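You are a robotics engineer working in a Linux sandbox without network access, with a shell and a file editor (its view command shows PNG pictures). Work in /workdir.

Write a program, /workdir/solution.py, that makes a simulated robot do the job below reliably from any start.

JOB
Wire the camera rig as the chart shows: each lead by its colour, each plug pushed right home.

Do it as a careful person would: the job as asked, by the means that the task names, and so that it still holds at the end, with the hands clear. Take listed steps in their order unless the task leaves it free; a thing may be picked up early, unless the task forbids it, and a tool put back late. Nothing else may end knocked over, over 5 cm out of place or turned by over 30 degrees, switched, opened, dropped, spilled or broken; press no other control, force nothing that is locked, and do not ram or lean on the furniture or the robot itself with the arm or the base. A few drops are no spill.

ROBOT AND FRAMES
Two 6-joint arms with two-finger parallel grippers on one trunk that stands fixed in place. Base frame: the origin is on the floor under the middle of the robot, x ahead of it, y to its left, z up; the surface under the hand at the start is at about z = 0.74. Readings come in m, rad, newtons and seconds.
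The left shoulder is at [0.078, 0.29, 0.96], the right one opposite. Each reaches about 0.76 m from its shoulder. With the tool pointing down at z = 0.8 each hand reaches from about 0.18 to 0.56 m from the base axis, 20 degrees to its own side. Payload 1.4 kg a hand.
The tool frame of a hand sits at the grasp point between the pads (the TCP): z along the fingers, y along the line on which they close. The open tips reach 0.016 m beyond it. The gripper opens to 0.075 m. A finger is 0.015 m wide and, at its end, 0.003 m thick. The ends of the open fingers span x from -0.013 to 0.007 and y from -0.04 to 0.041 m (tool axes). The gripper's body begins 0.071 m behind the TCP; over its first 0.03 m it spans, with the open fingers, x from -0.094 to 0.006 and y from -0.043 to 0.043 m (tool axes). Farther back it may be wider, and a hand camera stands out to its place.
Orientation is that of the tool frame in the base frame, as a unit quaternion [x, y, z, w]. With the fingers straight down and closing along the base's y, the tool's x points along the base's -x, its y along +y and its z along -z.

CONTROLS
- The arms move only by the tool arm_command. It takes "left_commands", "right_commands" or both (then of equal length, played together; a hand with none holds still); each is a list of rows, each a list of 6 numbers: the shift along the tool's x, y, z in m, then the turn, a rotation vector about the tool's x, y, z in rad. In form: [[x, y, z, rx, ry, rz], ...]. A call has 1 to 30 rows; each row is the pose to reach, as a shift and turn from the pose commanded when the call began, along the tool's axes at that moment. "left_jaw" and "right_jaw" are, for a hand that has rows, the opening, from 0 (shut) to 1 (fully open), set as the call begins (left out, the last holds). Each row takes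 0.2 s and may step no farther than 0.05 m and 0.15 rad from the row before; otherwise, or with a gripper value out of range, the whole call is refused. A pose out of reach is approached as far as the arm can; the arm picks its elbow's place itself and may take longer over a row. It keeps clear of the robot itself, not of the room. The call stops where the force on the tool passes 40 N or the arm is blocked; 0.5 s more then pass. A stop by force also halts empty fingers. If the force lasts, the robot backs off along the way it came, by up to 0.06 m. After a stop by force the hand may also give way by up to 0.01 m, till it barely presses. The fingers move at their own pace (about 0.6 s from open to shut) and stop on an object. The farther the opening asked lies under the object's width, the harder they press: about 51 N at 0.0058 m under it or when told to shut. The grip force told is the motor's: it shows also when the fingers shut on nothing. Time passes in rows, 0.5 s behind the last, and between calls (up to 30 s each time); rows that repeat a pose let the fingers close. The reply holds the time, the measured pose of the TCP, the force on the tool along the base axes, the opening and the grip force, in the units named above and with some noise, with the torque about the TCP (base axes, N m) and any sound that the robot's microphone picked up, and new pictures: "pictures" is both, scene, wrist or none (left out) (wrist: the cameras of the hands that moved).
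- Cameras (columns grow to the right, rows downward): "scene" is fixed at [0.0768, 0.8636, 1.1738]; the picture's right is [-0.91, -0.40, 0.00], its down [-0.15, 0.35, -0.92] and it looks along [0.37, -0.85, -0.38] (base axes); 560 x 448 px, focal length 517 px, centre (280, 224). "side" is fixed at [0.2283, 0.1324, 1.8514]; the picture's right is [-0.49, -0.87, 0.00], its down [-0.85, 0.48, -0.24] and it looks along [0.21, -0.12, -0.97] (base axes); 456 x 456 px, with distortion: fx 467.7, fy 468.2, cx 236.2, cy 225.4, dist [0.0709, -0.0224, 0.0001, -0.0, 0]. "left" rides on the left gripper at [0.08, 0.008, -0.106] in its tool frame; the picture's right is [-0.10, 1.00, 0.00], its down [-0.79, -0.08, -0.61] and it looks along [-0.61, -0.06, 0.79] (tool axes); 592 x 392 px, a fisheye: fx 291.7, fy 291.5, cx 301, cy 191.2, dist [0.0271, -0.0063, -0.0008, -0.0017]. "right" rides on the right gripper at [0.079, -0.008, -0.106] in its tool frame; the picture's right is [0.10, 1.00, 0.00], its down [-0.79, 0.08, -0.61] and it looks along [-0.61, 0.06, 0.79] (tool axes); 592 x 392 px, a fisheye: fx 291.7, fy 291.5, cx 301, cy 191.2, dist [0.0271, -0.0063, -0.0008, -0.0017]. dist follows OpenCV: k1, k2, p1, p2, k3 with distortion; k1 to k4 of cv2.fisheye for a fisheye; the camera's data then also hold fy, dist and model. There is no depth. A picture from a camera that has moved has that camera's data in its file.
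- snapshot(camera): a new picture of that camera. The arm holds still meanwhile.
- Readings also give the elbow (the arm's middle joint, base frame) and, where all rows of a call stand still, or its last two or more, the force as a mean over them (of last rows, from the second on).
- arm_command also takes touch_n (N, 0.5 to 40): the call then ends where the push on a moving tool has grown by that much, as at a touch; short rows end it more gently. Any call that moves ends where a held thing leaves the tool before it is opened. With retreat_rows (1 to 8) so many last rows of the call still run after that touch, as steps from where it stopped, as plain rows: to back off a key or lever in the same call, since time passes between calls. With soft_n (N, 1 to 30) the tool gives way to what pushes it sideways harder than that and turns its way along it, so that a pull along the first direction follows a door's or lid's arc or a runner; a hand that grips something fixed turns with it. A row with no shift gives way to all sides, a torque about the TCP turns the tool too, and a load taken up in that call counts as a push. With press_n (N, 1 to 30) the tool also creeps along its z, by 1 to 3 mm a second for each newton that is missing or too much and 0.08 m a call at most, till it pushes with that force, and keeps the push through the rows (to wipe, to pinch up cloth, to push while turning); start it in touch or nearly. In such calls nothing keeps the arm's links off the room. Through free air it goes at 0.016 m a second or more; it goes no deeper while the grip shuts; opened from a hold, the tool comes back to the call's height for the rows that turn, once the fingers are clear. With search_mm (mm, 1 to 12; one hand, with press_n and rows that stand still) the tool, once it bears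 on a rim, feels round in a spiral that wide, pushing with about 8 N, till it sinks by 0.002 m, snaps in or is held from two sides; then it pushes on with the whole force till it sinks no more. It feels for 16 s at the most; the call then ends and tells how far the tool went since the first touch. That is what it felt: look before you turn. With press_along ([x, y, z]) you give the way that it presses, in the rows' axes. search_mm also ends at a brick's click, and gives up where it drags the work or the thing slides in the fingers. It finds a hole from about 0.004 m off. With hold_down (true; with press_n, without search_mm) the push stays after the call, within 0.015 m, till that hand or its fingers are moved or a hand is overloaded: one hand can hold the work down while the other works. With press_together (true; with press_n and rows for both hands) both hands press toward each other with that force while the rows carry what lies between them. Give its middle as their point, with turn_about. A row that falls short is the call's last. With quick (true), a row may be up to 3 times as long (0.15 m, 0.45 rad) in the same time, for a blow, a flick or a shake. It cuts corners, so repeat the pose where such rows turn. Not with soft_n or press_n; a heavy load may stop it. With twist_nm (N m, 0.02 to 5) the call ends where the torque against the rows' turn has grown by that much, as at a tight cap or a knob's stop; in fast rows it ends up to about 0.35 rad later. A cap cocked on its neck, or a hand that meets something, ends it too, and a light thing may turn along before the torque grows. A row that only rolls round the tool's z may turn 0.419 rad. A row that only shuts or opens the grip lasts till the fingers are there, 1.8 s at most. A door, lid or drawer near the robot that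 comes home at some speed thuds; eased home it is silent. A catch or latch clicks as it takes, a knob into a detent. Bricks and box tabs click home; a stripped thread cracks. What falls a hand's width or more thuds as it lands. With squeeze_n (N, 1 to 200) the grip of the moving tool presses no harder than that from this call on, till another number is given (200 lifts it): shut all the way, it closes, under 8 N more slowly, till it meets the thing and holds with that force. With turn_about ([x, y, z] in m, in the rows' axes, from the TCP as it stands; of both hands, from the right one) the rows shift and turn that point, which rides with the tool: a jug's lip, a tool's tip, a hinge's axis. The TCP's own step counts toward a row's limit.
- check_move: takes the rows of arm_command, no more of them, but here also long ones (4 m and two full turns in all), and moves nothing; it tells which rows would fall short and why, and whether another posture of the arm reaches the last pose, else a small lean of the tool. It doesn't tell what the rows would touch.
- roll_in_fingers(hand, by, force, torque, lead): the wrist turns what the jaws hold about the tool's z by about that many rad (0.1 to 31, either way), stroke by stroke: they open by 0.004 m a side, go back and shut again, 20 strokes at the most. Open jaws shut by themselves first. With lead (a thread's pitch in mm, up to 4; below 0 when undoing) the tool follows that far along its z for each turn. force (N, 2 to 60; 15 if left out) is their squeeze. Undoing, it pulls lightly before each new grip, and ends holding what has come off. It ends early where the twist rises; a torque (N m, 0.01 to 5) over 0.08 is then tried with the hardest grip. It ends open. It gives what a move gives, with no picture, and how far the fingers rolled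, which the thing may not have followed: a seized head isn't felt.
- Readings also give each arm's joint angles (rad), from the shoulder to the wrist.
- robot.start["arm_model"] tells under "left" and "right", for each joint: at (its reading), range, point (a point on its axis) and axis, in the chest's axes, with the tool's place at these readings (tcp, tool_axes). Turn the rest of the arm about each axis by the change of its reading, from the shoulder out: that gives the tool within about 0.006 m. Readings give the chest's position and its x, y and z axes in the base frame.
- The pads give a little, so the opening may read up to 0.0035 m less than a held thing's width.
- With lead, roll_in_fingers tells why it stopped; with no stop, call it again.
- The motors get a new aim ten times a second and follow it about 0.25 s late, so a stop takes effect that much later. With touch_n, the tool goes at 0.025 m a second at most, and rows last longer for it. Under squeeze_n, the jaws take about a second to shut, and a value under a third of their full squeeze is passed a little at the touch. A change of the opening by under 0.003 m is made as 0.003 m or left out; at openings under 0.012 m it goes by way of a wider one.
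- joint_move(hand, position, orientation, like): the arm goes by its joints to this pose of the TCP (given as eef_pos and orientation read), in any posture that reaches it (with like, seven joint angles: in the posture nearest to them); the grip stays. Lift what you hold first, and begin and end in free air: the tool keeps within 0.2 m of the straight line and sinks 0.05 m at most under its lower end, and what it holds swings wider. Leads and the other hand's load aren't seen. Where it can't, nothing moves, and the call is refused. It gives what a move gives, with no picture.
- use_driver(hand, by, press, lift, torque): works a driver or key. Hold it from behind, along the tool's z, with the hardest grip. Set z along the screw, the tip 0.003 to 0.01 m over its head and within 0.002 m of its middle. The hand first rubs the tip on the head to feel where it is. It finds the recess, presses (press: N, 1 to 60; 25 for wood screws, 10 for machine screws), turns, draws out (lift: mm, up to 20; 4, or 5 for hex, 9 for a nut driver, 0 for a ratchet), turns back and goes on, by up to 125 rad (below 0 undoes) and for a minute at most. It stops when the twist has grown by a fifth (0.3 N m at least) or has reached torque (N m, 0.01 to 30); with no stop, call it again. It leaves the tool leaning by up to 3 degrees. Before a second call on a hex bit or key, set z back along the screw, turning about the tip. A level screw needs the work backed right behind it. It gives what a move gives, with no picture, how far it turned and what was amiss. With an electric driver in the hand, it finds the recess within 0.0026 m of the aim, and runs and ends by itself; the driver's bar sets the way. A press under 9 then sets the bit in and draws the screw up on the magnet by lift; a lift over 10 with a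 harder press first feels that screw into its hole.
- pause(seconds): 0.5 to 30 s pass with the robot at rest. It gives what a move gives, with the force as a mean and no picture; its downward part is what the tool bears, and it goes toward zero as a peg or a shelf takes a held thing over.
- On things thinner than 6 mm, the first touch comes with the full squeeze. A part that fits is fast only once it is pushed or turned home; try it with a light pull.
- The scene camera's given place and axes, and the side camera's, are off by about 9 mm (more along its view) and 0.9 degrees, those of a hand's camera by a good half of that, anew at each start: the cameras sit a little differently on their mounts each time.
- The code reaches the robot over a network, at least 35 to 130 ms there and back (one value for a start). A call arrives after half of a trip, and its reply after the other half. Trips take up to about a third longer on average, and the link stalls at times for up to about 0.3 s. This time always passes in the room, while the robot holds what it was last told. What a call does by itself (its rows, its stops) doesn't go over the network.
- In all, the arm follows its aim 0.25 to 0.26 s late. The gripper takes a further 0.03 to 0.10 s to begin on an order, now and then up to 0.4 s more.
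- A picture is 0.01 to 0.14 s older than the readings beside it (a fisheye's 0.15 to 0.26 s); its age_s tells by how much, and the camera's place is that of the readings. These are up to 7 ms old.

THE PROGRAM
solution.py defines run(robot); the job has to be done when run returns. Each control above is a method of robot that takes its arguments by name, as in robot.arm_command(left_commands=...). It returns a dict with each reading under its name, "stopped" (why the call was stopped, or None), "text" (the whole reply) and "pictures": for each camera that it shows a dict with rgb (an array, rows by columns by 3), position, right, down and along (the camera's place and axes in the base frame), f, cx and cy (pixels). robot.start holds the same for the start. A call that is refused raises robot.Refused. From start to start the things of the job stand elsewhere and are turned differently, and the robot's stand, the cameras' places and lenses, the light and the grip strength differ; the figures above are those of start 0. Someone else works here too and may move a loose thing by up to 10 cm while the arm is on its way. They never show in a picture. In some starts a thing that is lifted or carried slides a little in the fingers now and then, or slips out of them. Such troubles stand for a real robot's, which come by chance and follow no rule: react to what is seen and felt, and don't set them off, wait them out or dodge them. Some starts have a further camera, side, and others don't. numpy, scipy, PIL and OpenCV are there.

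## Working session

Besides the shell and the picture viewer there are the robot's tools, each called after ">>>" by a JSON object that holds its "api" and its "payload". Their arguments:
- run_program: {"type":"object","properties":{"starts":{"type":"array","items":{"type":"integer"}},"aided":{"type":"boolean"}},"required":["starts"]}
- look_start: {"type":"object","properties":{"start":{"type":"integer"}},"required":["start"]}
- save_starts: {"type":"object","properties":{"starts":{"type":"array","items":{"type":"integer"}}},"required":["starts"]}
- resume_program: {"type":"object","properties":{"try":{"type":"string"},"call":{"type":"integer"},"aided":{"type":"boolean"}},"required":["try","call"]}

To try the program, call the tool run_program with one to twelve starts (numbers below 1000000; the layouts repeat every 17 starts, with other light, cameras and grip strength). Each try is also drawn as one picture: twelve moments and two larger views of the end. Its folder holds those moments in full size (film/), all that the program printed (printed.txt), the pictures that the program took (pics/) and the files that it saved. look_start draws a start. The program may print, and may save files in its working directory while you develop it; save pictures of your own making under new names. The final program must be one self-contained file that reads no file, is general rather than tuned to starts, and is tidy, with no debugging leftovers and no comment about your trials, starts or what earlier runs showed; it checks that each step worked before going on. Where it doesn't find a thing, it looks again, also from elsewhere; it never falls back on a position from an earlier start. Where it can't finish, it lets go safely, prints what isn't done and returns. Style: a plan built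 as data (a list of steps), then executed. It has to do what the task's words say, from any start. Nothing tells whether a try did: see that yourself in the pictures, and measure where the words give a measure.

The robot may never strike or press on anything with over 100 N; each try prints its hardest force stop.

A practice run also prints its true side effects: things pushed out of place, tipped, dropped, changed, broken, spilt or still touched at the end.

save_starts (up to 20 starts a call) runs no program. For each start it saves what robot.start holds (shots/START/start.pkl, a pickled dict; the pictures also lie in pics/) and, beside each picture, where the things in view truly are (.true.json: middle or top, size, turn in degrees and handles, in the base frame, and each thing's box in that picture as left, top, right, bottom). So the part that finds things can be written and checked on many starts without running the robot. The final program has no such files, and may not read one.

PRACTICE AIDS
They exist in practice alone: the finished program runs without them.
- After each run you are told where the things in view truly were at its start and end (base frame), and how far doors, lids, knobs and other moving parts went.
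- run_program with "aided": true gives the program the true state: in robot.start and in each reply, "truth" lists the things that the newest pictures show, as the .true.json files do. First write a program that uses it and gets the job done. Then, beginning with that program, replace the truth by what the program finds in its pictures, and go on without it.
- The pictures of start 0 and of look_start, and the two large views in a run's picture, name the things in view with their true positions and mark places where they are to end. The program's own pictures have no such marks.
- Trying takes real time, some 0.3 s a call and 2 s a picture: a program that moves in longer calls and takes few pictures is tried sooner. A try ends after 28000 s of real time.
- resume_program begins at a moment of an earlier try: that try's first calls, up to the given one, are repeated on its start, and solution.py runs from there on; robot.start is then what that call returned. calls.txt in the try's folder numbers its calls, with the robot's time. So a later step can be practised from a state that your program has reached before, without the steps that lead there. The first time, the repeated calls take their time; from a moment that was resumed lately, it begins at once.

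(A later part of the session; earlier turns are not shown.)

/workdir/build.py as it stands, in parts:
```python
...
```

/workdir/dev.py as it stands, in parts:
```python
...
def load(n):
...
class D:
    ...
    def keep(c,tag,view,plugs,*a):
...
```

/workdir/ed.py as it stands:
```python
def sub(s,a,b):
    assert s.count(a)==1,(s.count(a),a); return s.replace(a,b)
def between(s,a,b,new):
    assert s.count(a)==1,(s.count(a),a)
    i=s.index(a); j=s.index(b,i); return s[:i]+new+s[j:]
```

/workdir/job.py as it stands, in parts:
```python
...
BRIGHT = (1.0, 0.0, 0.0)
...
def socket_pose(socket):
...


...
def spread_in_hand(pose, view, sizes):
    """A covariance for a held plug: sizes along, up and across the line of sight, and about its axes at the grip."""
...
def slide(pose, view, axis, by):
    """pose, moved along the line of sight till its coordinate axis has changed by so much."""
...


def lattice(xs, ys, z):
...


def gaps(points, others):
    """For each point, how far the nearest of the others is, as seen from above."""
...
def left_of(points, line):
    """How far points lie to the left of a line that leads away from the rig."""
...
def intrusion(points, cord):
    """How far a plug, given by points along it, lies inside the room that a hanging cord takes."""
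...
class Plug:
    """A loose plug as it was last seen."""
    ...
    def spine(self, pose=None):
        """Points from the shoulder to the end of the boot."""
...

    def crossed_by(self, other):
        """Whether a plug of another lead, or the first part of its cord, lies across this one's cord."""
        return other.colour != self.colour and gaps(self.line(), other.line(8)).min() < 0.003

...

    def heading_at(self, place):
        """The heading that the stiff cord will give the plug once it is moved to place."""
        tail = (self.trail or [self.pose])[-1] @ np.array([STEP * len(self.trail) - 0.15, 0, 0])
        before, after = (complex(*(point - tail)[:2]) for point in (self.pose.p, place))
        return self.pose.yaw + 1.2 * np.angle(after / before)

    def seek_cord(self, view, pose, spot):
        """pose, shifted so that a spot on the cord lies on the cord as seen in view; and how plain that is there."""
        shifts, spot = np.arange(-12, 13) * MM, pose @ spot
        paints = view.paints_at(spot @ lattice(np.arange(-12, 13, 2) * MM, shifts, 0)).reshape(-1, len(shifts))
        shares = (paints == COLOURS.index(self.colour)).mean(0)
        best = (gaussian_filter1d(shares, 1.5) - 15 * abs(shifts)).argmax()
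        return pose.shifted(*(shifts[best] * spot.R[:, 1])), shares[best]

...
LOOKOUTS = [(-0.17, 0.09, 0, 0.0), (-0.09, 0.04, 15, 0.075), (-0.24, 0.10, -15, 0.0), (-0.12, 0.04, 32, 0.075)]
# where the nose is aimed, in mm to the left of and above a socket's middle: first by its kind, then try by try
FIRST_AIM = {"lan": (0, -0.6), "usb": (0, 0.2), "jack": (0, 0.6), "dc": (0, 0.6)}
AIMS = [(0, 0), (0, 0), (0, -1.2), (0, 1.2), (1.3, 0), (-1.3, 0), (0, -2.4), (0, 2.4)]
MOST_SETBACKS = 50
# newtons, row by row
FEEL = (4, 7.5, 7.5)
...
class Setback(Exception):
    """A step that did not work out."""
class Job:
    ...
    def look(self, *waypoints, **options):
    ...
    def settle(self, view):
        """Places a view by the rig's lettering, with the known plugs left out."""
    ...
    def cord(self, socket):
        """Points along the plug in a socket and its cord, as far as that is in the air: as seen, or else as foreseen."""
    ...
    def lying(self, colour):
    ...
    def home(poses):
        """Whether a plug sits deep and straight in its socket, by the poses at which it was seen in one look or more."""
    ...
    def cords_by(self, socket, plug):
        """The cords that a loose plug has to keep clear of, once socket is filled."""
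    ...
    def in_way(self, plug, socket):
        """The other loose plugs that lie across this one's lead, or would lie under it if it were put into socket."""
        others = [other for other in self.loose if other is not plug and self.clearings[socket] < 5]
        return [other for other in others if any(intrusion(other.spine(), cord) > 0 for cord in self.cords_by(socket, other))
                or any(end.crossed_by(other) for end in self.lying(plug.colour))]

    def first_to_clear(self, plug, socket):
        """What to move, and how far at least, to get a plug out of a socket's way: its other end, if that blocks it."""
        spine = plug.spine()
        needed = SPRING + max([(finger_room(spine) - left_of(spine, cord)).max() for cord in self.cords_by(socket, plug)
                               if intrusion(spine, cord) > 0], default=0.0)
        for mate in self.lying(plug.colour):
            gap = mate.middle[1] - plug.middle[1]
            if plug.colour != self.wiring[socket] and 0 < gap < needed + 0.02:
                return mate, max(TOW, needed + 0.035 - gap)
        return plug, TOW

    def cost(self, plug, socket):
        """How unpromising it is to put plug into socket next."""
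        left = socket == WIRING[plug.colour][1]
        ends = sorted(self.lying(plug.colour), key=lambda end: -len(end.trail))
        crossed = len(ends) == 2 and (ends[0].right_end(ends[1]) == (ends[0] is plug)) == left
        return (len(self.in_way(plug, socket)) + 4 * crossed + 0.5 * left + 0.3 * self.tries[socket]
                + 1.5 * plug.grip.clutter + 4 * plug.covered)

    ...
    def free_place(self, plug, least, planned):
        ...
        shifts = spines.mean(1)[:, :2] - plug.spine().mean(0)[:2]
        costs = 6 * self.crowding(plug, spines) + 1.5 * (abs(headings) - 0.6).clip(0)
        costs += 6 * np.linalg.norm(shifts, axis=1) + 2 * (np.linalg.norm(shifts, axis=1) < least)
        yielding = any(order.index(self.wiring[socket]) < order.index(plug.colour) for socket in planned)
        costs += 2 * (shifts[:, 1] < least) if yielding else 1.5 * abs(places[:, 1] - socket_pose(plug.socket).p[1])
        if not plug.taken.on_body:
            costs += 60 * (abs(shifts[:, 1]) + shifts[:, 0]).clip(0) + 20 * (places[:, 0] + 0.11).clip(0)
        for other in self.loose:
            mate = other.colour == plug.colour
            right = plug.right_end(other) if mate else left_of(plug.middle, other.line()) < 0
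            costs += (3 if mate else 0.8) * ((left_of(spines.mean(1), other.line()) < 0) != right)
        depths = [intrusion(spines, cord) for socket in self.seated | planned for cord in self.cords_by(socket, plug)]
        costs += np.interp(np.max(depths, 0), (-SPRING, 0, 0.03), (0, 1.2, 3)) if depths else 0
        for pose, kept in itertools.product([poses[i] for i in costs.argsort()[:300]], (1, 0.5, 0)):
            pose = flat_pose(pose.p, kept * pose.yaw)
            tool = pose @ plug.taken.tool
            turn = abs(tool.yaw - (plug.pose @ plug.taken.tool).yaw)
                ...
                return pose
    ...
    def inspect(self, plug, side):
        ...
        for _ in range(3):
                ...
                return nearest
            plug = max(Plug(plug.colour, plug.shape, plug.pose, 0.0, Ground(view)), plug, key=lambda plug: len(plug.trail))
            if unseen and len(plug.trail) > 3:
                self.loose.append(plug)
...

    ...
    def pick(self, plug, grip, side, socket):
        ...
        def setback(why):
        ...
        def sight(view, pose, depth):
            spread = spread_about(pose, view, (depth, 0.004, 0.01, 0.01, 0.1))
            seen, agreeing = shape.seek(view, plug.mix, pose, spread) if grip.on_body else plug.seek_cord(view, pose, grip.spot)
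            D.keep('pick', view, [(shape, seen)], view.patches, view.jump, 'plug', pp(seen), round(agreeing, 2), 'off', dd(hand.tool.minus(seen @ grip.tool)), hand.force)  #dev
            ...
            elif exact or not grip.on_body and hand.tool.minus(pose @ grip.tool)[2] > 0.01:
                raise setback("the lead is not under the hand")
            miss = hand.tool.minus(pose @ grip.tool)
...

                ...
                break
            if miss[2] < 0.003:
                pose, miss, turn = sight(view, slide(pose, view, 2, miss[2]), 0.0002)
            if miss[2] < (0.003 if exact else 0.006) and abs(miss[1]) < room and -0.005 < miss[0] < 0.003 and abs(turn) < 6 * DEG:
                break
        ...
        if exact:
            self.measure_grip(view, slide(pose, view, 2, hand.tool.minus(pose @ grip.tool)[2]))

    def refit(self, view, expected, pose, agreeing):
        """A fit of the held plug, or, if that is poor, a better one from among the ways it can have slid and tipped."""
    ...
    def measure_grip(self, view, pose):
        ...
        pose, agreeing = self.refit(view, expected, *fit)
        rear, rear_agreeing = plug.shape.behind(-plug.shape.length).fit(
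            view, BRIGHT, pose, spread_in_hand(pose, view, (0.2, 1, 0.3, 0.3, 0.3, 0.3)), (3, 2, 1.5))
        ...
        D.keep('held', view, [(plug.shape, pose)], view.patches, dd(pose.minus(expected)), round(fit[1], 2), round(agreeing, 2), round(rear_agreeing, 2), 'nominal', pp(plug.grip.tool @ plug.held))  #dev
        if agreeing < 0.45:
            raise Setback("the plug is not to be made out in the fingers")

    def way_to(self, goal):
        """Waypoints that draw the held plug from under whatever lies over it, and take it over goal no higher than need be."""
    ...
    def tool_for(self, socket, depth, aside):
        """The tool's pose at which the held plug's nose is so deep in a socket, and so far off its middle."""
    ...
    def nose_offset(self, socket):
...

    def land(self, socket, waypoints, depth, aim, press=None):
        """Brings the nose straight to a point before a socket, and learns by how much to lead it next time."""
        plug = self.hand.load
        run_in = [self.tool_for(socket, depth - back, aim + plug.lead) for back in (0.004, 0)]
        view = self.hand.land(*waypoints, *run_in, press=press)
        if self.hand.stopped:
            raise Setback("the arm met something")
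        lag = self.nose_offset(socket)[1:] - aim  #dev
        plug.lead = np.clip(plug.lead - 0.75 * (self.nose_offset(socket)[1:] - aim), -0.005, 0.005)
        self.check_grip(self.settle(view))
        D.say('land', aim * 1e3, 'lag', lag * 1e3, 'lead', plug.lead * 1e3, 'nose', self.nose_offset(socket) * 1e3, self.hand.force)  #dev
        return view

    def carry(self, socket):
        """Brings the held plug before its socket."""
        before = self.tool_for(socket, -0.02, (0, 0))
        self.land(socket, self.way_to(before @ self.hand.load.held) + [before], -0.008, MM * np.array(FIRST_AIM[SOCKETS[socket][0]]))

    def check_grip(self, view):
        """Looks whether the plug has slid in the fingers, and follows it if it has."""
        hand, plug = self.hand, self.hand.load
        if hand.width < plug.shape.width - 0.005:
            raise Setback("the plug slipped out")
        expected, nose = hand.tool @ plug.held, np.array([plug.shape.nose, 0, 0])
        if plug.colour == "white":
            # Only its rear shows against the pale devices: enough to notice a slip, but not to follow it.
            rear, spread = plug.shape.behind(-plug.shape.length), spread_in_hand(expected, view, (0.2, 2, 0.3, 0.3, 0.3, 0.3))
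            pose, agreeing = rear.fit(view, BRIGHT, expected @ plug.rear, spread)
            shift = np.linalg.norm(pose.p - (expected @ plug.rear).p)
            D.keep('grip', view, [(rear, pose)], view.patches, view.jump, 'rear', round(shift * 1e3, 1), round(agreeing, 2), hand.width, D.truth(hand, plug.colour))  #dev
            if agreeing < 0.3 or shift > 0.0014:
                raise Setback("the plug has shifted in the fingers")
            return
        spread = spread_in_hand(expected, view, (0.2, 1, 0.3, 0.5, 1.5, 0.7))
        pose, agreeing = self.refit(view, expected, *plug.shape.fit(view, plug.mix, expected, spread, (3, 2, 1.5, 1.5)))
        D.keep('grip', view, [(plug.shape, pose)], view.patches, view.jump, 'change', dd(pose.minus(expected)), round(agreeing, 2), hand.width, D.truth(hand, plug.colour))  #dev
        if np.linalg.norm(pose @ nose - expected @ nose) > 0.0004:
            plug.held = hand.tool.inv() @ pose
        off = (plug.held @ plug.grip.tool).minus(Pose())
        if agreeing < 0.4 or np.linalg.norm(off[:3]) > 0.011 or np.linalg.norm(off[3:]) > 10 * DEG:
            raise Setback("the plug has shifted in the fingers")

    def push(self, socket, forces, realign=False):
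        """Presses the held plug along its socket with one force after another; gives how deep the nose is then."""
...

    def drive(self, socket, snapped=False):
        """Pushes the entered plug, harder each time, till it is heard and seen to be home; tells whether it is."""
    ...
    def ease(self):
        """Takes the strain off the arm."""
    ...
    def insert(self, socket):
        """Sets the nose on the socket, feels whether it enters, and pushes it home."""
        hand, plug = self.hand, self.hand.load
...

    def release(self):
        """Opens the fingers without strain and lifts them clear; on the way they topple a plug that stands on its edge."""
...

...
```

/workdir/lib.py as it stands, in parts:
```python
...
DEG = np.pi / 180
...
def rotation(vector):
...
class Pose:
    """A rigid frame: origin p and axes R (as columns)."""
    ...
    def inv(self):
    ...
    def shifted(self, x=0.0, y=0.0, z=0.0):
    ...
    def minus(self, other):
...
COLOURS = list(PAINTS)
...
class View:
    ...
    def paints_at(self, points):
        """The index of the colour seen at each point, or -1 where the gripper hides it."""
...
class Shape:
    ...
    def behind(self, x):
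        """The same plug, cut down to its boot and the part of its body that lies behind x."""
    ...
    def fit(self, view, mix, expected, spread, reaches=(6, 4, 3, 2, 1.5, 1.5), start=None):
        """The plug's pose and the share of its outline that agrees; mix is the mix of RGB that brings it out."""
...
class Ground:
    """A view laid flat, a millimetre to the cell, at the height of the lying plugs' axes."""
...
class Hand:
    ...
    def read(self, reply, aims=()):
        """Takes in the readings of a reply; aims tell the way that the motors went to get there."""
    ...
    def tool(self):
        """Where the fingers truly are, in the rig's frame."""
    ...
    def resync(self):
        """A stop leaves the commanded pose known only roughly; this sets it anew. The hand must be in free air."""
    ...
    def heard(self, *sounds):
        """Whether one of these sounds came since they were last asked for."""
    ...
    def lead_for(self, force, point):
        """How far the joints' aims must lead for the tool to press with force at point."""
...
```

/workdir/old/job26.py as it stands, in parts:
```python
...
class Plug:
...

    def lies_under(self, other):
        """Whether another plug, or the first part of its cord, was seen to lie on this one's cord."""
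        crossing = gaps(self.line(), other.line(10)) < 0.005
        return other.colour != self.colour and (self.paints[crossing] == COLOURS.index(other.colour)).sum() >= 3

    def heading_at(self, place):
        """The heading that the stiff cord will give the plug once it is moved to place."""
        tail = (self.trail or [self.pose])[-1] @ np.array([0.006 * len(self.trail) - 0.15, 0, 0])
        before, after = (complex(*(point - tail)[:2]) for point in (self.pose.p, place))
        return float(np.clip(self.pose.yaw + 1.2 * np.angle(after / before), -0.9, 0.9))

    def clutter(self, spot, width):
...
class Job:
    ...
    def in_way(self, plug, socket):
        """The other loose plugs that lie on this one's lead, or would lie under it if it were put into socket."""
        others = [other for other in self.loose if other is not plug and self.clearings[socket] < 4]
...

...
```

```bash
cd /workdir && cp job.py old/job27.py && cat > e3.py <<'EOF'
from ed import *
s=open('job.py').read()
s=between(s,'''    def crossed_by(self, other):''','''    def heading_at(self, place):''','''    def lies_under(self, other):
        """Whether another plug, or the first part of its cord, was seen to lie on this one's cord."""
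        line, paint = self.line(), COLOURS.index(other.colour)
        crossing = gaps(line, other.line(8)) < 0.003
        return other.colour != self.colour and any(
            (plug.ground.view.paints_at(line)[crossing] == paint).sum() >= 3 for plug in (self, other))

    def right_of(self, other):
        return left_of(self.middle, other.line()) < left_of(other.middle, self.line())

''')
s=between(s,'''        others = [other for other in self.loose if other is not plug and self.clearings''','''    def first_to_clear''','''        others = [other for other in self.loose if other is not plug and self.clearings[socket] < 5]
        return [other for other in others if any(intrusion(other.spine(), cord) > 0 for cord in self.cords_by(socket, other))
                or self.clearings[socket] < 2 and any(end.lies_under(other) for end in self.lying(plug.colour))]

''')
s=sub(s,'''that lie across this one's lead''','''that lie on this one's lead''')
s=between(s,'''        ends = sorted(self.lying(plug.colour), key''','''        return (len(self.in_way''','''        crossed = any(plug.right_of(mate) == left for mate in self.lying(plug.colour) if mate is not plug)
''')
s=between(s,'''            mate = other.colour == plug.colour
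''','''        depths = [intrusion''','''            crossing = (left_of(spines.mean(1), other.line()) < 0) != plug.right_of(other)
            costs += (3 if other.colour == plug.colour else 0.8) * crossing
''')
s=sub(s,'''            plug = max(Plug(plug.colour, plug.shape, plug.pose, 0.0, Ground(view)), plug, key=lambda plug: len(plug.trail))
''','''            again = Plug(plug.colour, plug.shape, plug.pose, 0.0, Ground(view))
            plug = again if len(again.trail) > 3 else plug
''')
s=sub(s,'''    def seek_cord(self, view, pose, spot):
        """pose, shifted so that a spot on the cord lies on the cord as seen in view; and how plain that is there."""
        shifts, spot = np.arange(-12, 13) * MM, pose @ spot''','''    def seek_cord(self, view, spot):
        """The plug's pose, shifted so that a spot of its trail lies on the cord as seen in view; and how plain that is."""
        shifts, spot = np.arange(-12, 13) * MM, self.pose @ spot''')
s=sub(s,'return pose.shifted(*(shifts[best]','return self.pose.shifted(*(shifts[best]')
s=sub(s,'plug.seek_cord(view, pose, grip.spot)','plug.seek_cord(view, grip.spot)')
s=sub(s,'''                raise setback("the lead is not under the hand")''','''                plug.trail = []
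                raise setback("the lead is not under the hand")''')
# propped plugs
s=sub(s,'''            if miss[2] < 0.003:
                pose, miss, turn = sight(view, slide(pose, view, 2, miss[2]), 0.0002)
''','''            propped = max(0, -miss[2] - 0.0012)
            if miss[2] < 0.003:
                pose, miss, turn = sight(view, slide(pose, view, 2, miss[2] + propped), 0.0002)
''')
s=sub(s,'hand.tool.minus(pose @ grip.tool)[2]))\n','hand.tool.minus(pose @ grip.tool)[2] + propped))\n')
s=between(s,'''        rear, rear_agreeing = plug''','''        if agreeing < 0.45:''','''        plug.held = tool.inv() @ pose
        D.keep('held', view, [(plug.shape, pose)], view.patches, dd(pose.minus(expected)), round(fit[1], 2), round(agreeing, 2), 'nominal', pp(plug.grip.tool @ plug.held))  #dev
''')
s=between(s,'''    def land(self, socket, waypoints''','''    def push(self, socket''','''    def land(self, socket, waypoints, depth, aim, press=None):
        """Brings the nose straight to a point before a socket, and learns by how much to lead it next time."""
        hand, plug = self.hand, self.hand.load
        run_in = [self.tool_for(socket, depth - back, aim + plug.lead) for back in (0.004, 0)]
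        view = self.settle(hand.land(*waypoints, *run_in, press=press))
        if hand.stopped:
            raise Setback("the arm met something")
        lag = self.nose_offset(socket)[1:] - aim  #dev
        plug.lead = np.clip(plug.lead - 0.7 * (self.nose_offset(socket)[1:] - aim), -0.005, 0.005)
        if plug.colour == "white":
            self.check_rear(view)
        else:
            self.follow_grip(view)
        D.say('land', aim * 1e3, 'lag', lag * 1e3, 'lead', plug.lead * 1e3, 'nose', self.nose_offset(socket) * 1e3, self.hand.force)  #dev
        return view

    def carry(self, socket):
        """Brings the held plug before its socket; a white one is first looked at with the table behind it."""
        hand, plug = self.hand, self.hand.load
        before = self.tool_for(socket, -0.02, (0, 0))
        if plug.colour == "white":
            view = self.look(*self.way_to(socket_pose(socket) @ Pose((-0.075, 0, -0.006), rotation((0, 20 * DEG, 0)))))
            self.follow_grip(view)
            plug.rear = (hand.tool @ plug.held).inv() @ self.fit_rear(view, hand.tool @ plug.held)[0]
        way = [] if plug.colour == "white" else self.way_to(before @ plug.held)
        self.land(socket, way + [before], -0.008, MM * np.array(AIMS[plug.shape.kind][:2]))

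    def fit_rear(self, view, expected):
        shape = self.hand.load.shape
        spread = spread_in_hand(expected, view, (0.2, 2, 0.3, 0.3, 0.3, 0.3))
        return shape.behind(-shape.length).fit(view, BRIGHT, expected, spread, (4, 3, 2, 1.5))

    def check_rear(self, view):
        """Only the rear of a white plug shows against the pale devices: enough to notice a slip, but not to follow it."""
        hand, plug = self.hand, self.hand.load
        expected = hand.tool @ plug.held @ plug.rear
        pose, agreeing = self.fit_rear(view, expected)
        D.keep('grip', view, [(plug.shape, pose)], view.patches, view.jump, 'rear', round(np.linalg.norm(pose.p - expected.p) * 1e3, 1), round(agreeing, 2), hand.width)  #dev
        if hand.width < plug.shape.width - 0.005 or agreeing < 0.3 or np.linalg.norm(pose.p - expected.p) > 0.0016:
            raise Setback("the plug has shifted in the fingers")

    def follow_grip(self, view):
        """Looks whether the plug has slid in the fingers, and follows it if it has."""
        hand, plug = self.hand, self.hand.load
        if hand.width < plug.shape.width - 0.005:
            raise Setback("the plug slipped out")
        expected, nose = hand.tool @ plug.held, np.array([plug.shape.nose, 0, 0])
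        spread = spread_in_hand(expected, view, (0.2, 1, 0.3, 0.5, 1.5, 0.7))
        pose, agreeing = self.refit(view, expected, *plug.shape.fit(view, plug.mix, expected, spread, (3, 2, 1.5, 1.5)))
        D.keep('grip', view, [(plug.shape, pose)], view.patches, view.jump, 'change', dd(pose.minus(expected)), round(agreeing, 2), hand.width)  #dev
        if np.linalg.norm(pose @ nose - expected @ nose) > 0.0004:
            plug.held = hand.tool.inv() @ pose
        off = (plug.held @ plug.grip.tool).minus(Pose())
        if agreeing < 0.4 or np.linalg.norm(off[:3]) > 0.011 or np.linalg.norm(off[3:]) > 10 * DEG:
            raise Setback("the plug has shifted in the fingers")

''')
s=between(s,'''# where the nose is aimed, in mm''','''MOST_SETBACKS''','''# where a nose is likeliest to enter, in mm to the left of and above a socket's middle, and how widely that scatters
AIMS = {"lan": (0, -0.3, 0.6, 1.1), "usb": (0, 0.2, 0.6, 0.9), "jack": (0, 0.6, 0.6, 0.9), "dc": (0, 0.6, 0.6, 0.9)}
''')
s=between(s,'''        """Sets the nose on the socket, feels''','''    def release(self):''','''        """Sets the nose on the likeliest spot, time after time, till it is felt to enter; then pushes it home."""
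        hand, plug = self.hand, self.hand.load
        spots = lattice(*[np.arange(-3.5, 3.6, 0.1) * MM] * 2, 0)[:, :2]
        first, scatter = MM * np.reshape(AIMS[plug.shape.kind], (2, 2))
        chances = (1 + (((spots - first) / scatter) ** 2).sum(1) / 4) ** -3
        hand.heard("snap", "click")
        for _ in range(11):
            depth, *aside = self.nose_offset(socket)
            back = [self.tool_for(socket, -0.004, aside)] if depth > -0.003 else []
            press = hand.lead_for(np.array([2.0, 0, 0]), socket_pose(socket).p)
            view = self.land(socket, back, 0.001, spots[chances.argmax()], press)
            # The touch tells the one thing that the camera cannot: how far along the line of sight the plug sits.
            plug.held = hand.tool.inv() @ slide(hand.tool @ plug.held, view, 0, -self.nose_offset(socket)[0])
            D.say('    at', self.nose_offset(socket)[1:] * 1e3)  #dev
            chances *= 1 - 0.8 * np.exp(-(np.linalg.norm(spots - self.nose_offset(socket)[1:], axis=1) / 0.0009) ** 4)
            entered = self.push(socket, FEEL) > 0.0007
            if entered and self.drive(socket):
                return
            self.ease()
            if entered or hand.adrift:
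                self.look(self.tool_for(socket, -0.03, self.nose_offset(socket)[1:]), slow=1, press=np.zeros(6))
                if self.nose_offset(socket)[0] > 0:
                    return
                hand.resync()
        raise Setback("the plug does not go in")

''')
open('job.py','w').write(s)
EOF
python e3.py && python build.py dev && python - <<'EOF'
import numpy as np
MM=1e-3
sp=np.array([(x,y) for x in np.arange(-3.5,3.6,.1) for y in np.arange(-3.5,3.6,.1)])
for first,sc in (((0,-.3),(.6,1.1)),((0,.6),(.6,.9))):
    c=(1+(((sp-first)/sc)**2).sum(1)/4)**-3; o=[]
    for i in range(11):
        a=sp[c.argmax()]; o.append(tuple(a.round(1).tolist())); c*=1-.8*np.exp(-(np.linalg.norm(sp-a,axis=1)/.9)**4)
    print(o)
EOF
grep -n "check_grip\|FIRST_AIM" job.py
```

```text
[(0.0, -0.3), (0.0, -1.3), (0.0, 0.7), (-0.8, -0.3), (0.8, -0.3), (0.0, -2.3), (0.0, 1.7), (-0.9, -1.4), (-0.9, 0.8), (0.9, -1.4), (0.9, 0.8)]
[(0.0, 0.6), (0.0, -0.4), (0.0, 1.6), (-0.8, 0.6), (0.8, 0.6), (-0.9, -0.5), (-0.9, 1.7), (0.9, -0.5), (0.9, 1.7), (0.0, -1.4), (0.0, 2.6)]
```

```bash
cd /workdir && python - <<'EOF'
from ed import *
s=open('job.py').read()
s=sub(s,"view = self.settle(hand.land(*waypoints, *run_in, press=press))","view = hand.land(*waypoints, *run_in, press=press)")
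s=sub(s,'''        plug.lead = np.clip(plug.lead - 0.7 * (self.nose_offset(socket)[1:] - aim), -0.005, 0.005)
''','''        plug.lead = np.clip(plug.lead - 0.7 * (self.nose_offset(socket)[1:] - aim), -0.005, 0.005)
        self.settle(view)
''')
open('job.py','w').write(s)
EOF
python build.py dev
```

```text
(no output)
```

>>> {"api": "run_program", "payload": {"starts": [4,6,8,9,11,21,23,25,26,28,12,16], "aided": true}}

```text
start 4: the program ran to its end; ended at 834 s after 332 calls; force stops 0; side effects: none; picture: runs/028_start4/film.png
truly, at the start (base frame, m): white lead middle [0.302, 0.376, 0.743]; white plug middle [0.422, 0.372, 0.747], turned -103.0 degrees; white plug middle [0.411, 0.324, 0.747], turned -105.0 degrees; red lead middle [0.355, 0.296, 0.743]; red plug middle [0.472, 0.271, 0.746], turned -115.0 degrees; red plug middle [0.451, 0.226, 0.746], turned -115.0 degrees; green lead middle [0.384, 0.157, 0.743]; green plug middle [0.503, 0.152, 0.746], turned -105.0 degrees; green plug middle [0.49, 0.103, 0.746], turned -105.0 degrees; yellow lead middle [0.377, -0.041, 0.743]; yellow plug middle [0.474, 0.031, 0.746], turned -65.0 degrees; yellow plug middle [0.496, -0.014, 0.746], turned -66.0 degrees; purple lead middle [0.308, -0.127, 0.745]; purple plug middle [0.428, -0.135, 0.746], turned 88.0 degrees; purple plug middle [0.409, -0.177, 0.747], turned 57.0 degrees; black lead middle [0.279, -0.226, 0.743]
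truly, at the end (base frame, m): white lead middle [0.41, 0.339, 0.763]; white plug middle [0.525, 0.385, 0.782], turned -90.0 degrees; white plug middle [0.525, 0.295, 0.782], turned -90.0 degrees; red lead middle [0.411, 0.182, 0.763]; red plug middle [0.523, 0.245, 0.781], turned -90.0 degrees; red plug middle [0.523, 0.121, 0.781], turned -90.0 degrees; green lead middle [0.416, 0.105, 0.762]; green plug middle [0.523, 0.195, 0.781], turned -90.0 degrees; green plug middle [0.523, 0.016, 0.781], turned -90.0 degrees; yellow lead middle [0.416, -0.012, 0.763]; yellow plug middle [0.525, 0.079, 0.781], turned -90.0 degrees; yellow plug middle [0.525, -0.098, 0.781], turned -90.0 degrees; purple lead middle [0.422, -0.084, 0.765]; purple plug middle [0.525, -0.026, 0.781], turned 90.0 degrees; purple plug middle [0.525, -0.143, 0.781], turned 90.0 degrees; black lead middle [0.409, -0.228, 0.762]
332 calls 0 setbacks; All plugs are in.

start 6: the program ran to its end; ended at 916 s after 359 calls; force stops 0; side effects: none; picture: runs/028_start6/film.png
truly, at the start (base frame, m): white lead middle [0.382, 0.366, 0.743]; white plug middle [0.503, 0.366, 0.747], turned -102.0 degrees; white plug middle [0.492, 0.317, 0.747], turned -102.0 degrees; red lead middle [0.363, 0.26, 0.743]; red plug middle [0.482, 0.25, 0.746], turned -107.0 degrees; red plug middle [0.467, 0.202, 0.746], turned -107.0 degrees; green lead middle [0.337, 0.05, 0.743]; green plug middle [0.431, 0.123, 0.746], turned -66.0 degrees; green plug middle [0.452, 0.078, 0.746], turned -65.0 degrees; yellow lead middle [0.279, 0.023, 0.746]; yellow plug middle [0.397, 0.013, 0.747], turned -106.0 degrees; yellow plug middle [0.385, -0.042, 0.746], turned -114.0 degrees; purple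 lead middle [0.382, -0.143, 0.747]; purple plug middle [0.472, -0.075, 0.747], turned 133.0 degrees; purple plug middle [0.497, -0.112, 0.746], turned 102.0 degrees; black lead middle [0.392, -0.214, 0.744]
truly, at the end (base frame, m): white lead middle [0.41, 0.339, 0.763]; white plug middle [0.525, 0.385, 0.782], turned -90.0 degrees; white plug middle [0.525, 0.295, 0.781], turned -90.0 degrees; red lead middle [0.411, 0.182, 0.763]; red plug middle [0.523, 0.245, 0.781], turned -90.0 degrees; red plug middle [0.523, 0.121, 0.781], turned -90.0 degrees; green lead middle [0.42, 0.087, 0.764]; green plug middle [0.523, 0.195, 0.781], turned -90.0 degrees; green plug middle [0.523, 0.016, 0.781], turned -90.0 degrees; yellow lead middle [0.424, -0.009, 0.763]; yellow plug middle [0.525, 0.079, 0.781], turned -90.0 degrees; yellow plug middle [0.525, -0.098, 0.781], turned -91.0 degrees; purple lead middle [0.424, -0.101, 0.767]; purple plug middle [0.525, -0.026, 0.781], turned 91.0 degrees; purple plug middle [0.525, -0.143, 0.781], turned 90.0 degrees; black lead middle [0.42, -0.19, 0.761]
359 calls 0 setbacks; All plugs are in.

start 8: the program ran to its end; ended at 701 s after 274 calls; force stops 0; side effects: none; picture: runs/028_start8/film.png
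truly, at the start (base frame, m): white lead middle [0.39, 0.445, 0.743]; white plug middle [0.51, 0.448, 0.747], turned -101.0 degrees; white plug middle [0.501, 0.399, 0.747], turned -101.0 degrees; red lead middle [0.303, 0.25, 0.744]; red plug middle [0.422, 0.281, 0.746], turned -85.0 degrees; red plug middle [0.416, 0.237, 0.746], turned -83.0 degrees; green lead middle [0.362, 0.211, 0.743]; green plug middle [0.48, 0.178, 0.746], turned -120.0 degrees; green plug middle [0.449, 0.136, 0.746], turned -108.0 degrees; yellow lead middle [0.327, 0.005, 0.744]; yellow plug middle [0.447, 0.042, 0.746], turned -82.0 degrees; yellow plug middle [0.442, -0.011, 0.746], turned -83.0 degrees; purple lead middle [0.315, -0.054, 0.744]; purple plug middle [0.433, -0.049, 0.746], turned -101.0 degrees; purple plug middle [0.429, -0.101, 0.746], turned -100.0 degrees; black lead middle [0.291, -0.33, 0.743]
truly, at the end (base frame, m): white lead middle [0.41, 0.339, 0.762]; white plug middle [0.525, 0.385, 0.781], turned -90.0 degrees; white plug middle [0.525, 0.295, 0.781], turned -90.0 degrees; red lead middle [0.411, 0.183, 0.763]; red plug middle [0.523, 0.245, 0.782], turned -90.0 degrees; red plug middle [0.523, 0.121, 0.781], turned -90.0 degrees; green lead middle [0.416, 0.105, 0.762]; green plug middle [0.523, 0.195, 0.781], turned -90.0 degrees; green plug middle [0.523, 0.016, 0.781], turned -90.0 degrees; yellow lead middle [0.417, -0.017, 0.763]; yellow plug middle [0.525, 0.079, 0.781], turned -90.0 degrees; yellow plug middle [0.525, -0.098, 0.781], turned -91.0 degrees; purple lead middle [0.419, -0.09, 0.762]; purple plug middle [0.525, -0.026, 0.781], turned -90.0 degrees; purple plug middle [0.525, -0.143, 0.781], turned -90.0 degrees; black lead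 middle [0.411, -0.244, 0.763]
274 calls 0 setbacks; All plugs are in.

start 9: the program ran to its end; ended at 833 s after 364 calls; force stops 0; side effects: none; picture: runs/028_start9/film.png
truly, at the start (base frame, m): white lead middle [0.37, 0.228, 0.744]; white plug middle [0.472, 0.293, 0.747], turned -71.0 degrees; white plug middle [0.489, 0.246, 0.747], turned -70.0 degrees; red lead middle [0.387, 0.188, 0.743]; red plug middle [0.509, 0.192, 0.746], turned -103.0 degrees; red plug middle [0.493, 0.142, 0.746], turned -97.0 degrees; green lead middle [0.332, 0.078, 0.743]; green plug middle [0.449, 0.053, 0.746], turned -114.0 degrees; green plug middle [0.429, 0.008, 0.746], turned -114.0 degrees; yellow lead middle [0.285, -0.032, 0.743]; yellow plug middle [0.404, -0.053, 0.746], turned -112.0 degrees; yellow plug middle [0.386, -0.099, 0.746], turned -112.0 degrees; purple lead middle [0.371, -0.128, 0.743]; purple plug middle [0.491, -0.143, 0.746], turned -110.0 degrees; purple plug middle [0.474, -0.19, 0.746], turned -110.0 degrees; black lead middle [0.371, -0.327, 0.743]
truly, at the end (base frame, m): white lead middle [0.419, 0.206, 0.764]; white plug middle [0.525, 0.285, 0.781], turned -90.0 degrees; white plug middle [0.525, 0.195, 0.781], turned -90.0 degrees; red lead middle [0.413, 0.097, 0.763]; red plug middle [0.523, 0.145, 0.781], turned -90.0 degrees; red plug middle [0.523, 0.021, 0.781], turned -90.0 degrees; green lead middle [0.416, 0.005, 0.762]; green plug middle [0.523, 0.095, 0.781], turned -90.0 degrees; green plug middle [0.523, -0.084, 0.781], turned -90.0 degrees; yellow lead middle [0.416, -0.11, 0.762]; yellow plug middle [0.525, -0.021, 0.781], turned -90.0 degrees; yellow plug middle [0.525, -0.198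, 0.781], turned -90.0 degrees; purple lead middle [0.411, -0.187, 0.762]; purple plug middle [0.525, -0.126, 0.781], turned -90.0 degrees; purple plug middle [0.525, -0.243, 0.781], turned -90.0 degrees; black lead middle [0.409, -0.329, 0.762]
364 calls 2 setbacks; All plugs are in.

start 11: the program ran to its end; ended at 915 s after 370 calls; force stops 0; side effects: none; picture: runs/028_start11/film.png
truly, at the start (base frame, m): white lead middle [0.32, 0.342, 0.744]; white plug middle [0.438, 0.364, 0.747], turned -91.0 degrees; white plug middle [0.438, 0.32, 0.747], turned -89.0 degrees; red lead middle [0.35, 0.287, 0.744]; red plug middle [0.467, 0.268, 0.746], turned -109.0 degrees; red plug middle [0.45, 0.222, 0.746], turned -111.0 degrees; green lead middle [0.353, 0.099, 0.743]; green plug middle [0.458, 0.155, 0.746], turned -74.0 degrees; green plug middle [0.471, 0.106, 0.746], turned -74.0 degrees; yellow lead middle [0.342, 0.013, 0.743]; yellow plug middle [0.462, 0.022, 0.746], turned -98.0 degrees; yellow plug middle [0.456, -0.028, 0.746], turned -98.0 degrees; purple lead middle [0.358, -0.085, 0.743]; purple plug middle [0.476, -0.115, 0.746], turned -116.0 degrees; purple plug middle [0.454, -0.16, 0.746], turned -116.0 degrees; black lead middle [0.362, -0.274, 0.743]
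truly, at the end (base frame, m): white lead middle [0.41, 0.339, 0.762]; white plug middle [0.525, 0.385, 0.782], turned -90.0 degrees; white plug middle [0.525, 0.295, 0.781], turned -90.0 degrees; red lead middle [0.411, 0.183, 0.763]; red plug middle [0.523, 0.245, 0.782], turned -90.0 degrees; red plug middle [0.523, 0.121, 0.781], turned -90.0 degrees; green lead middle [0.416, 0.105, 0.763]; green plug middle [0.523, 0.195, 0.782], turned -90.0 degrees; green plug middle [0.523, 0.016, 0.781], turned -90.0 degrees; yellow lead middle [0.416, -0.011, 0.762]; yellow plug middle [0.525, 0.079, 0.781], turned -89.0 degrees; yellow plug middle [0.525, -0.098, 0.781], turned -90.0 degrees; purple lead middle [0.411, -0.083, 0.761]; purple plug middle [0.525, -0.026, 0.781], turned -90.0 degrees; purple plug middle [0.525, -0.143, 0.781], turned -90.0 degrees; black lead middle [0.409, -0.229, 0.762]
370 calls 1 setbacks; All plugs are in.

start 21: the program ran to its end; ended at 993 s after 402 calls; force stops 0; side effects: none; picture: runs/028_start21/film.png
truly, at the start (base frame, m): white lead middle [0.302, 0.376, 0.743]; white plug middle [0.422, 0.372, 0.747], turned -103.0 degrees; white plug middle [0.411, 0.324, 0.747], turned -105.0 degrees; red lead middle [0.355, 0.296, 0.743]; red plug middle [0.472, 0.271, 0.746], turned -115.0 degrees; red plug middle [0.451, 0.226, 0.746], turned -115.0 degrees; green lead middle [0.384, 0.157, 0.743]; green plug middle [0.503, 0.152, 0.746], turned -105.0 degrees; green plug middle [0.49, 0.103, 0.746], turned -105.0 degrees; yellow lead middle [0.377, -0.041, 0.743]; yellow plug middle [0.474, 0.031, 0.746], turned -65.0 degrees; yellow plug middle [0.496, -0.014, 0.746], turned -66.0 degrees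; purple lead middle [0.308, -0.127, 0.745]; purple plug middle [0.428, -0.135, 0.746], turned 88.0 degrees; purple plug middle [0.409, -0.177, 0.747], turned 57.0 degrees; black lead middle [0.279, -0.226, 0.743]
truly, at the end (base frame, m): white lead middle [0.41, 0.338, 0.762]; white plug middle [0.525, 0.385, 0.781], turned -90.0 degrees; white plug middle [0.525, 0.295, 0.782], turned -90.0 degrees; red lead middle [0.411, 0.182, 0.762]; red plug middle [0.523, 0.245, 0.781], turned -90.0 degrees; red plug middle [0.523, 0.121, 0.781], turned -90.0 degrees; green lead middle [0.416, 0.105, 0.762]; green plug middle [0.523, 0.195, 0.781], turned -90.0 degrees; green plug middle [0.523, 0.016, 0.781], turned -90.0 degrees; yellow lead middle [0.416, -0.013, 0.763]; yellow plug middle [0.525, 0.079, 0.781], turned -89.0 degrees; yellow plug middle [0.525, -0.098, 0.781], turned -90.0 degrees; purple lead middle [0.423, -0.084, 0.765]; purple plug middle [0.525, -0.026, 0.781], turned 90.0 degrees; purple plug middle [0.525, -0.143, 0.781], turned 90.0 degrees; black lead middle [0.409, -0.229, 0.762]
402 calls 0 setbacks; All plugs are in.

start 23: the program ran to its end; ended at 1033 s after 403 calls; force stops 0; side effects: none; picture: runs/028_start23/film.png
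truly, at the start (base frame, m): white lead middle [0.382, 0.366, 0.743]; white plug middle [0.502, 0.366, 0.747], turned -102.0 degrees; white plug middle [0.492, 0.317, 0.747], turned -102.0 degrees; red lead middle [0.363, 0.26, 0.743]; red plug middle [0.482, 0.25, 0.746], turned -107.0 degrees; red plug middle [0.467, 0.202, 0.746], turned -107.0 degrees; green lead middle [0.337, 0.051, 0.743]; green plug middle [0.431, 0.124, 0.746], turned -66.0 degrees; green plug middle [0.452, 0.078, 0.746], turned -65.0 degrees; yellow lead middle [0.279, 0.023, 0.746]; yellow plug middle [0.397, 0.013, 0.747], turned -106.0 degrees; yellow plug middle [0.385, -0.042, 0.746], turned -114.0 degrees; purple lead middle [0.382, -0.143, 0.747]; purple plug middle [0.472, -0.074, 0.747], turned 133.0 degrees; purple plug middle [0.497, -0.111, 0.746], turned 102.0 degrees; black lead middle [0.392, -0.214, 0.744]
truly, at the end (base frame, m): white lead middle [0.41, 0.339, 0.762]; white plug middle [0.525, 0.385, 0.781], turned -90.0 degrees; white plug middle [0.525, 0.295, 0.782], turned -90.0 degrees; red lead middle [0.411, 0.182, 0.762]; red plug middle [0.523, 0.245, 0.781], turned -90.0 degrees; red plug middle [0.523, 0.121, 0.781], turned -90.0 degrees; green lead middle [0.419, 0.088, 0.764]; green plug middle [0.523, 0.195, 0.781], turned -90.0 degrees; green plug middle [0.523, 0.016, 0.781], turned -90.0 degrees; yellow lead middle [0.424, -0.009, 0.763]; yellow plug middle [0.525, 0.079, 0.781], turned -89.0 degrees; yellow plug middle [0.525, -0.098, 0.781], turned -90.0 degrees; purple lead middle [0.424, -0.101, 0.767]; purple plug middle [0.525, -0.026, 0.781], turned 91.0 degrees; purple plug middle [0.525, -0.143, 0.781], turned 90.0 degrees; black lead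 middle [0.42, -0.19, 0.761]
403 calls 0 setbacks; All plugs are in.

start 25: the program ran to its end; ended at 759 s after 307 calls; force stops 0; side effects: none; picture: runs/028_start25/film.png
truly, at the start (base frame, m): white lead middle [0.39, 0.445, 0.743]; white plug middle [0.511, 0.448, 0.747], turned -101.0 degrees; white plug middle [0.501, 0.399, 0.747], turned -101.0 degrees; red lead middle [0.303, 0.25, 0.744]; red plug middle [0.422, 0.28, 0.746], turned -85.0 degrees; red plug middle [0.416, 0.237, 0.746], turned -83.0 degrees; green lead middle [0.362, 0.211, 0.743]; green plug middle [0.48, 0.178, 0.746], turned -120.0 degrees; green plug middle [0.45, 0.136, 0.746], turned -108.0 degrees; yellow lead middle [0.327, 0.005, 0.744]; yellow plug middle [0.447, 0.042, 0.746], turned -82.0 degrees; yellow plug middle [0.442, -0.011, 0.746], turned -83.0 degrees; purple lead middle [0.315, -0.054, 0.744]; purple plug middle [0.433, -0.05, 0.746], turned -101.0 degrees; purple plug middle [0.429, -0.101, 0.746], turned -100.0 degrees; black lead middle [0.291, -0.33, 0.743]
truly, at the end (base frame, m): white lead middle [0.41, 0.339, 0.763]; white plug middle [0.525, 0.385, 0.782], turned -90.0 degrees; white plug middle [0.525, 0.295, 0.782], turned -90.0 degrees; red lead middle [0.411, 0.183, 0.763]; red plug middle [0.523, 0.245, 0.781], turned -90.0 degrees; red plug middle [0.523, 0.121, 0.781], turned -90.0 degrees; green lead middle [0.416, 0.105, 0.763]; green plug middle [0.523, 0.195, 0.781], turned -90.0 degrees; green plug middle [0.523, 0.016, 0.781], turned -90.0 degrees; yellow lead middle [0.416, -0.018, 0.764]; yellow plug middle [0.525, 0.079, 0.781], turned -90.0 degrees; yellow plug middle [0.525, -0.098, 0.781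], turned -90.0 degrees; purple lead middle [0.419, -0.09, 0.763]; purple plug middle [0.525, -0.026, 0.781], turned -90.0 degrees; purple plug middle [0.525, -0.143, 0.781], turned -90.0 degrees; black lead middle [0.411, -0.245, 0.763]
307 calls 1 setbacks; All plugs are in.

start 26: the program ran to its end; ended at 749 s after 317 calls; force stops 1, the hardest at 40 N; side effects: none; picture: runs/028_start26/film.png
truly, at the start (base frame, m): white lead middle [0.37, 0.228, 0.744]; white plug middle [0.472, 0.293, 0.747], turned -71.0 degrees; white plug middle [0.489, 0.246, 0.747], turned -70.0 degrees; red lead middle [0.387, 0.188, 0.743]; red plug middle [0.509, 0.192, 0.746], turned -103.0 degrees; red plug middle [0.493, 0.142, 0.746], turned -97.0 degrees; green lead middle [0.332, 0.078, 0.743]; green plug middle [0.449, 0.053, 0.746], turned -114.0 degrees; green plug middle [0.429, 0.008, 0.746], turned -114.0 degrees; yellow lead middle [0.285, -0.032, 0.743]; yellow plug middle [0.404, -0.053, 0.746], turned -112.0 degrees; yellow plug middle [0.386, -0.099, 0.746], turned -112.0 degrees; purple lead middle [0.371, -0.128, 0.743]; purple plug middle [0.491, -0.143, 0.746], turned -110.0 degrees; purple plug middle [0.474, -0.19, 0.746], turned -110.0 degrees; black lead middle [0.371, -0.327, 0.743]
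truly, at the end (base frame, m): white lead middle [0.416, 0.215, 0.763]; white plug middle [0.525, 0.285, 0.781], turned -90.0 degrees; white plug middle [0.525, 0.195, 0.782], turned -90.0 degrees; red lead middle [0.414, 0.102, 0.764]; red plug middle [0.523, 0.145, 0.781], turned -90.0 degrees; red plug middle [0.523, 0.021, 0.781], turned -90.0 degrees; green lead middle [0.416, 0.005, 0.762]; green plug middle [0.523, 0.095, 0.781], turned -90.0 degrees; green plug middle [0.523, -0.084, 0.781], turned -90.0 degrees; yellow lead middle [0.416, -0.111, 0.762]; yellow plug middle [0.525, -0.022, 0.781], turned -89.0 degrees; yellow plug middle [0.525, -0.198, 0.781], turned -90.0 degrees; purple lead middle [0.411, -0.187, 0.761]; purple plug middle [0.525, -0.126, 0.781], turned -90.0 degrees; purple plug middle [0.525, -0.243, 0.781], turned -90.0 degrees; black lead middle [0.409, -0.329, 0.762]
317 calls 1 setbacks; All plugs are in.

start 28: the program ran to its end; ended at 914 s after 376 calls; force stops 0; side effects: none; picture: runs/028_start28/film.png
truly, at the start (base frame, m): white lead middle [0.32, 0.342, 0.744]; white plug middle [0.438, 0.364, 0.747], turned -91.0 degrees; white plug middle [0.438, 0.32, 0.747], turned -89.0 degrees; red lead middle [0.35, 0.287, 0.744]; red plug middle [0.467, 0.268, 0.746], turned -109.0 degrees; red plug middle [0.45, 0.222, 0.746], turned -111.0 degrees; green lead middle [0.353, 0.099, 0.743]; green plug middle [0.458, 0.155, 0.746], turned -74.0 degrees; green plug middle [0.471, 0.106, 0.746], turned -74.0 degrees; yellow lead middle [0.342, 0.013, 0.743]; yellow plug middle [0.462, 0.022, 0.746], turned -98.0 degrees; yellow plug middle [0.456, -0.028, 0.746], turned -98.0 degrees; purple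 lead middle [0.358, -0.085, 0.743]; purple plug middle [0.476, -0.115, 0.746], turned -116.0 degrees; purple plug middle [0.454, -0.16, 0.746], turned -116.0 degrees; black lead middle [0.362, -0.274, 0.743]
truly, at the end (base frame, m): white lead middle [0.41, 0.339, 0.762]; white plug middle [0.525, 0.385, 0.781], turned -90.0 degrees; white plug middle [0.525, 0.295, 0.782], turned -90.0 degrees; red lead middle [0.411, 0.183, 0.764]; red plug middle [0.523, 0.245, 0.782], turned -90.0 degrees; red plug middle [0.523, 0.121, 0.782], turned -91.0 degrees; green lead middle [0.416, 0.105, 0.763]; green plug middle [0.523, 0.195, 0.782], turned -89.0 degrees; green plug middle [0.523, 0.016, 0.781], turned -90.0 degrees; yellow lead middle [0.416, -0.011, 0.762]; yellow plug middle [0.525, 0.078, 0.781], turned -89.0 degrees; yellow plug middle [0.525, -0.098, 0.781], turned -90.0 degrees; purple lead middle [0.411, -0.083, 0.761]; purple plug middle [0.525, -0.026, 0.781], turned -90.0 degrees; purple plug middle [0.525, -0.143, 0.781], turned -90.0 degrees; black lead middle [0.409, -0.228, 0.762]
376 calls 1 setbacks; All plugs are in.

start 12: the program ran to its end; ended at 803 s after 336 calls; force stops 0; side effects: none; picture: runs/028_start12/film.png
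truly, at the start (base frame, m): white lead middle [0.372, 0.363, 0.744]; white plug middle [0.463, 0.441, 0.747], turned -62.0 degrees; white plug middle [0.487, 0.397, 0.747], turned -62.0 degrees; red lead middle [0.39, 0.282, 0.743]; red plug middle [0.509, 0.282, 0.746], turned -102.0 degrees; red plug middle [0.498, 0.233, 0.746], turned -103.0 degrees; green lead middle [0.389, 0.105, 0.743]; green plug middle [0.502, 0.142, 0.746], turned -84.0 degrees; green plug middle [0.507, 0.093, 0.746], turned -84.0 degrees; yellow lead middle [0.326, -0.054, 0.743]; yellow plug middle [0.43, 0.008, 0.746], turned -71.0 degrees; yellow plug middle [0.446, -0.039, 0.746], turned -71.0 degrees; purple lead middle [0.307, -0.134, 0.743]; purple plug middle [0.422, -0.096, 0.746], turned -83.0 degrees; purple plug middle [0.428, -0.145, 0.746], turned -83.0 degrees; black lead middle [0.387, -0.27, 0.743]
truly, at the end (base frame, m): white lead middle [0.41, 0.339, 0.761]; white plug middle [0.525, 0.385, 0.78], turned -90.0 degrees; white plug middle [0.525, 0.295, 0.782], turned -90.0 degrees; red lead middle [0.411, 0.182, 0.763]; red plug middle [0.523, 0.245, 0.781], turned -90.0 degrees; red plug middle [0.523, 0.121, 0.781], turned -90.0 degrees; green lead middle [0.416, 0.105, 0.763]; green plug middle [0.523, 0.195, 0.782], turned -90.0 degrees; green plug middle [0.523, 0.016, 0.781], turned -90.0 degrees; yellow lead middle [0.416, -0.01, 0.762]; yellow plug middle [0.525, 0.079, 0.781], turned -90.0 degrees; yellow plug middle [0.525, -0.098, 0.781], turned -90.0 degrees; purple lead middle [0.411, -0.085, 0.761]; purple plug middle [0.525, -0.026, 0.781], turned -90.0 degrees; purple plug middle [0.525, -0.143, 0.781], turned -90.0 degrees; black lead middle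 [0.409, -0.219, 0.762]
336 calls 0 setbacks; All plugs are in.

start 16: the program ran to its end; ended at 754 s after 309 calls; force stops 0; side effects: none; picture: runs/028_start16/film.png
truly, at the start (base frame, m): white lead middle [0.331, 0.316, 0.743]; white plug middle [0.433, 0.381, 0.747], turned -69.0 degrees; white plug middle [0.45, 0.334, 0.747], turned -69.0 degrees; red lead middle [0.377, 0.245, 0.743]; red plug middle [0.494, 0.267, 0.746], turned -92.0 degrees; red plug middle [0.492, 0.217, 0.746], turned -92.0 degrees; green lead middle [0.352, 0.07, 0.745]; green plug middle [0.438, 0.155, 0.746], turned -58.0 degrees; green plug middle [0.461, 0.112, 0.746], turned -58.0 degrees; yellow lead middle [0.391, 0.048, 0.744]; yellow plug middle [0.508, 0.02, 0.746], turned -116.0 degrees; yellow plug middle [0.488, -0.025, 0.746], turned -115.0 degrees; purple lead middle [0.321, -0.034, 0.744]; purple plug middle [0.431, -0.083, 0.746], turned -123.0 degrees; purple plug middle [0.406, -0.121, 0.746], turned -125.0 degrees; black lead middle [0.325, -0.143, 0.743]
truly, at the end (base frame, m): white lead middle [0.41, 0.339, 0.762]; white plug middle [0.525, 0.385, 0.782], turned -90.0 degrees; white plug middle [0.525, 0.295, 0.781], turned -90.0 degrees; red lead middle [0.411, 0.182, 0.762]; red plug middle [0.523, 0.245, 0.781], turned -90.0 degrees; red plug middle [0.523, 0.121, 0.781], turned -90.0 degrees; green lead middle [0.416, 0.105, 0.761]; green plug middle [0.523, 0.195, 0.781], turned -90.0 degrees; green plug middle [0.523, 0.016, 0.781], turned -90.0 degrees; yellow lead middle [0.416, -0.009, 0.764]; yellow plug middle [0.525, 0.079, 0.781], turned -90.0 degrees; yellow plug middle [0.525, -0.098, 0.781],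 turned -90.0 degrees; purple lead middle [0.411, -0.085, 0.761]; purple plug middle [0.525, -0.026, 0.781], turned -90.0 degrees; purple plug middle [0.525, -0.143, 0.781], turned -90.0 degrees; black lead middle [0.409, -0.228, 0.761]
309 calls 0 setbacks; All plugs are in.
```

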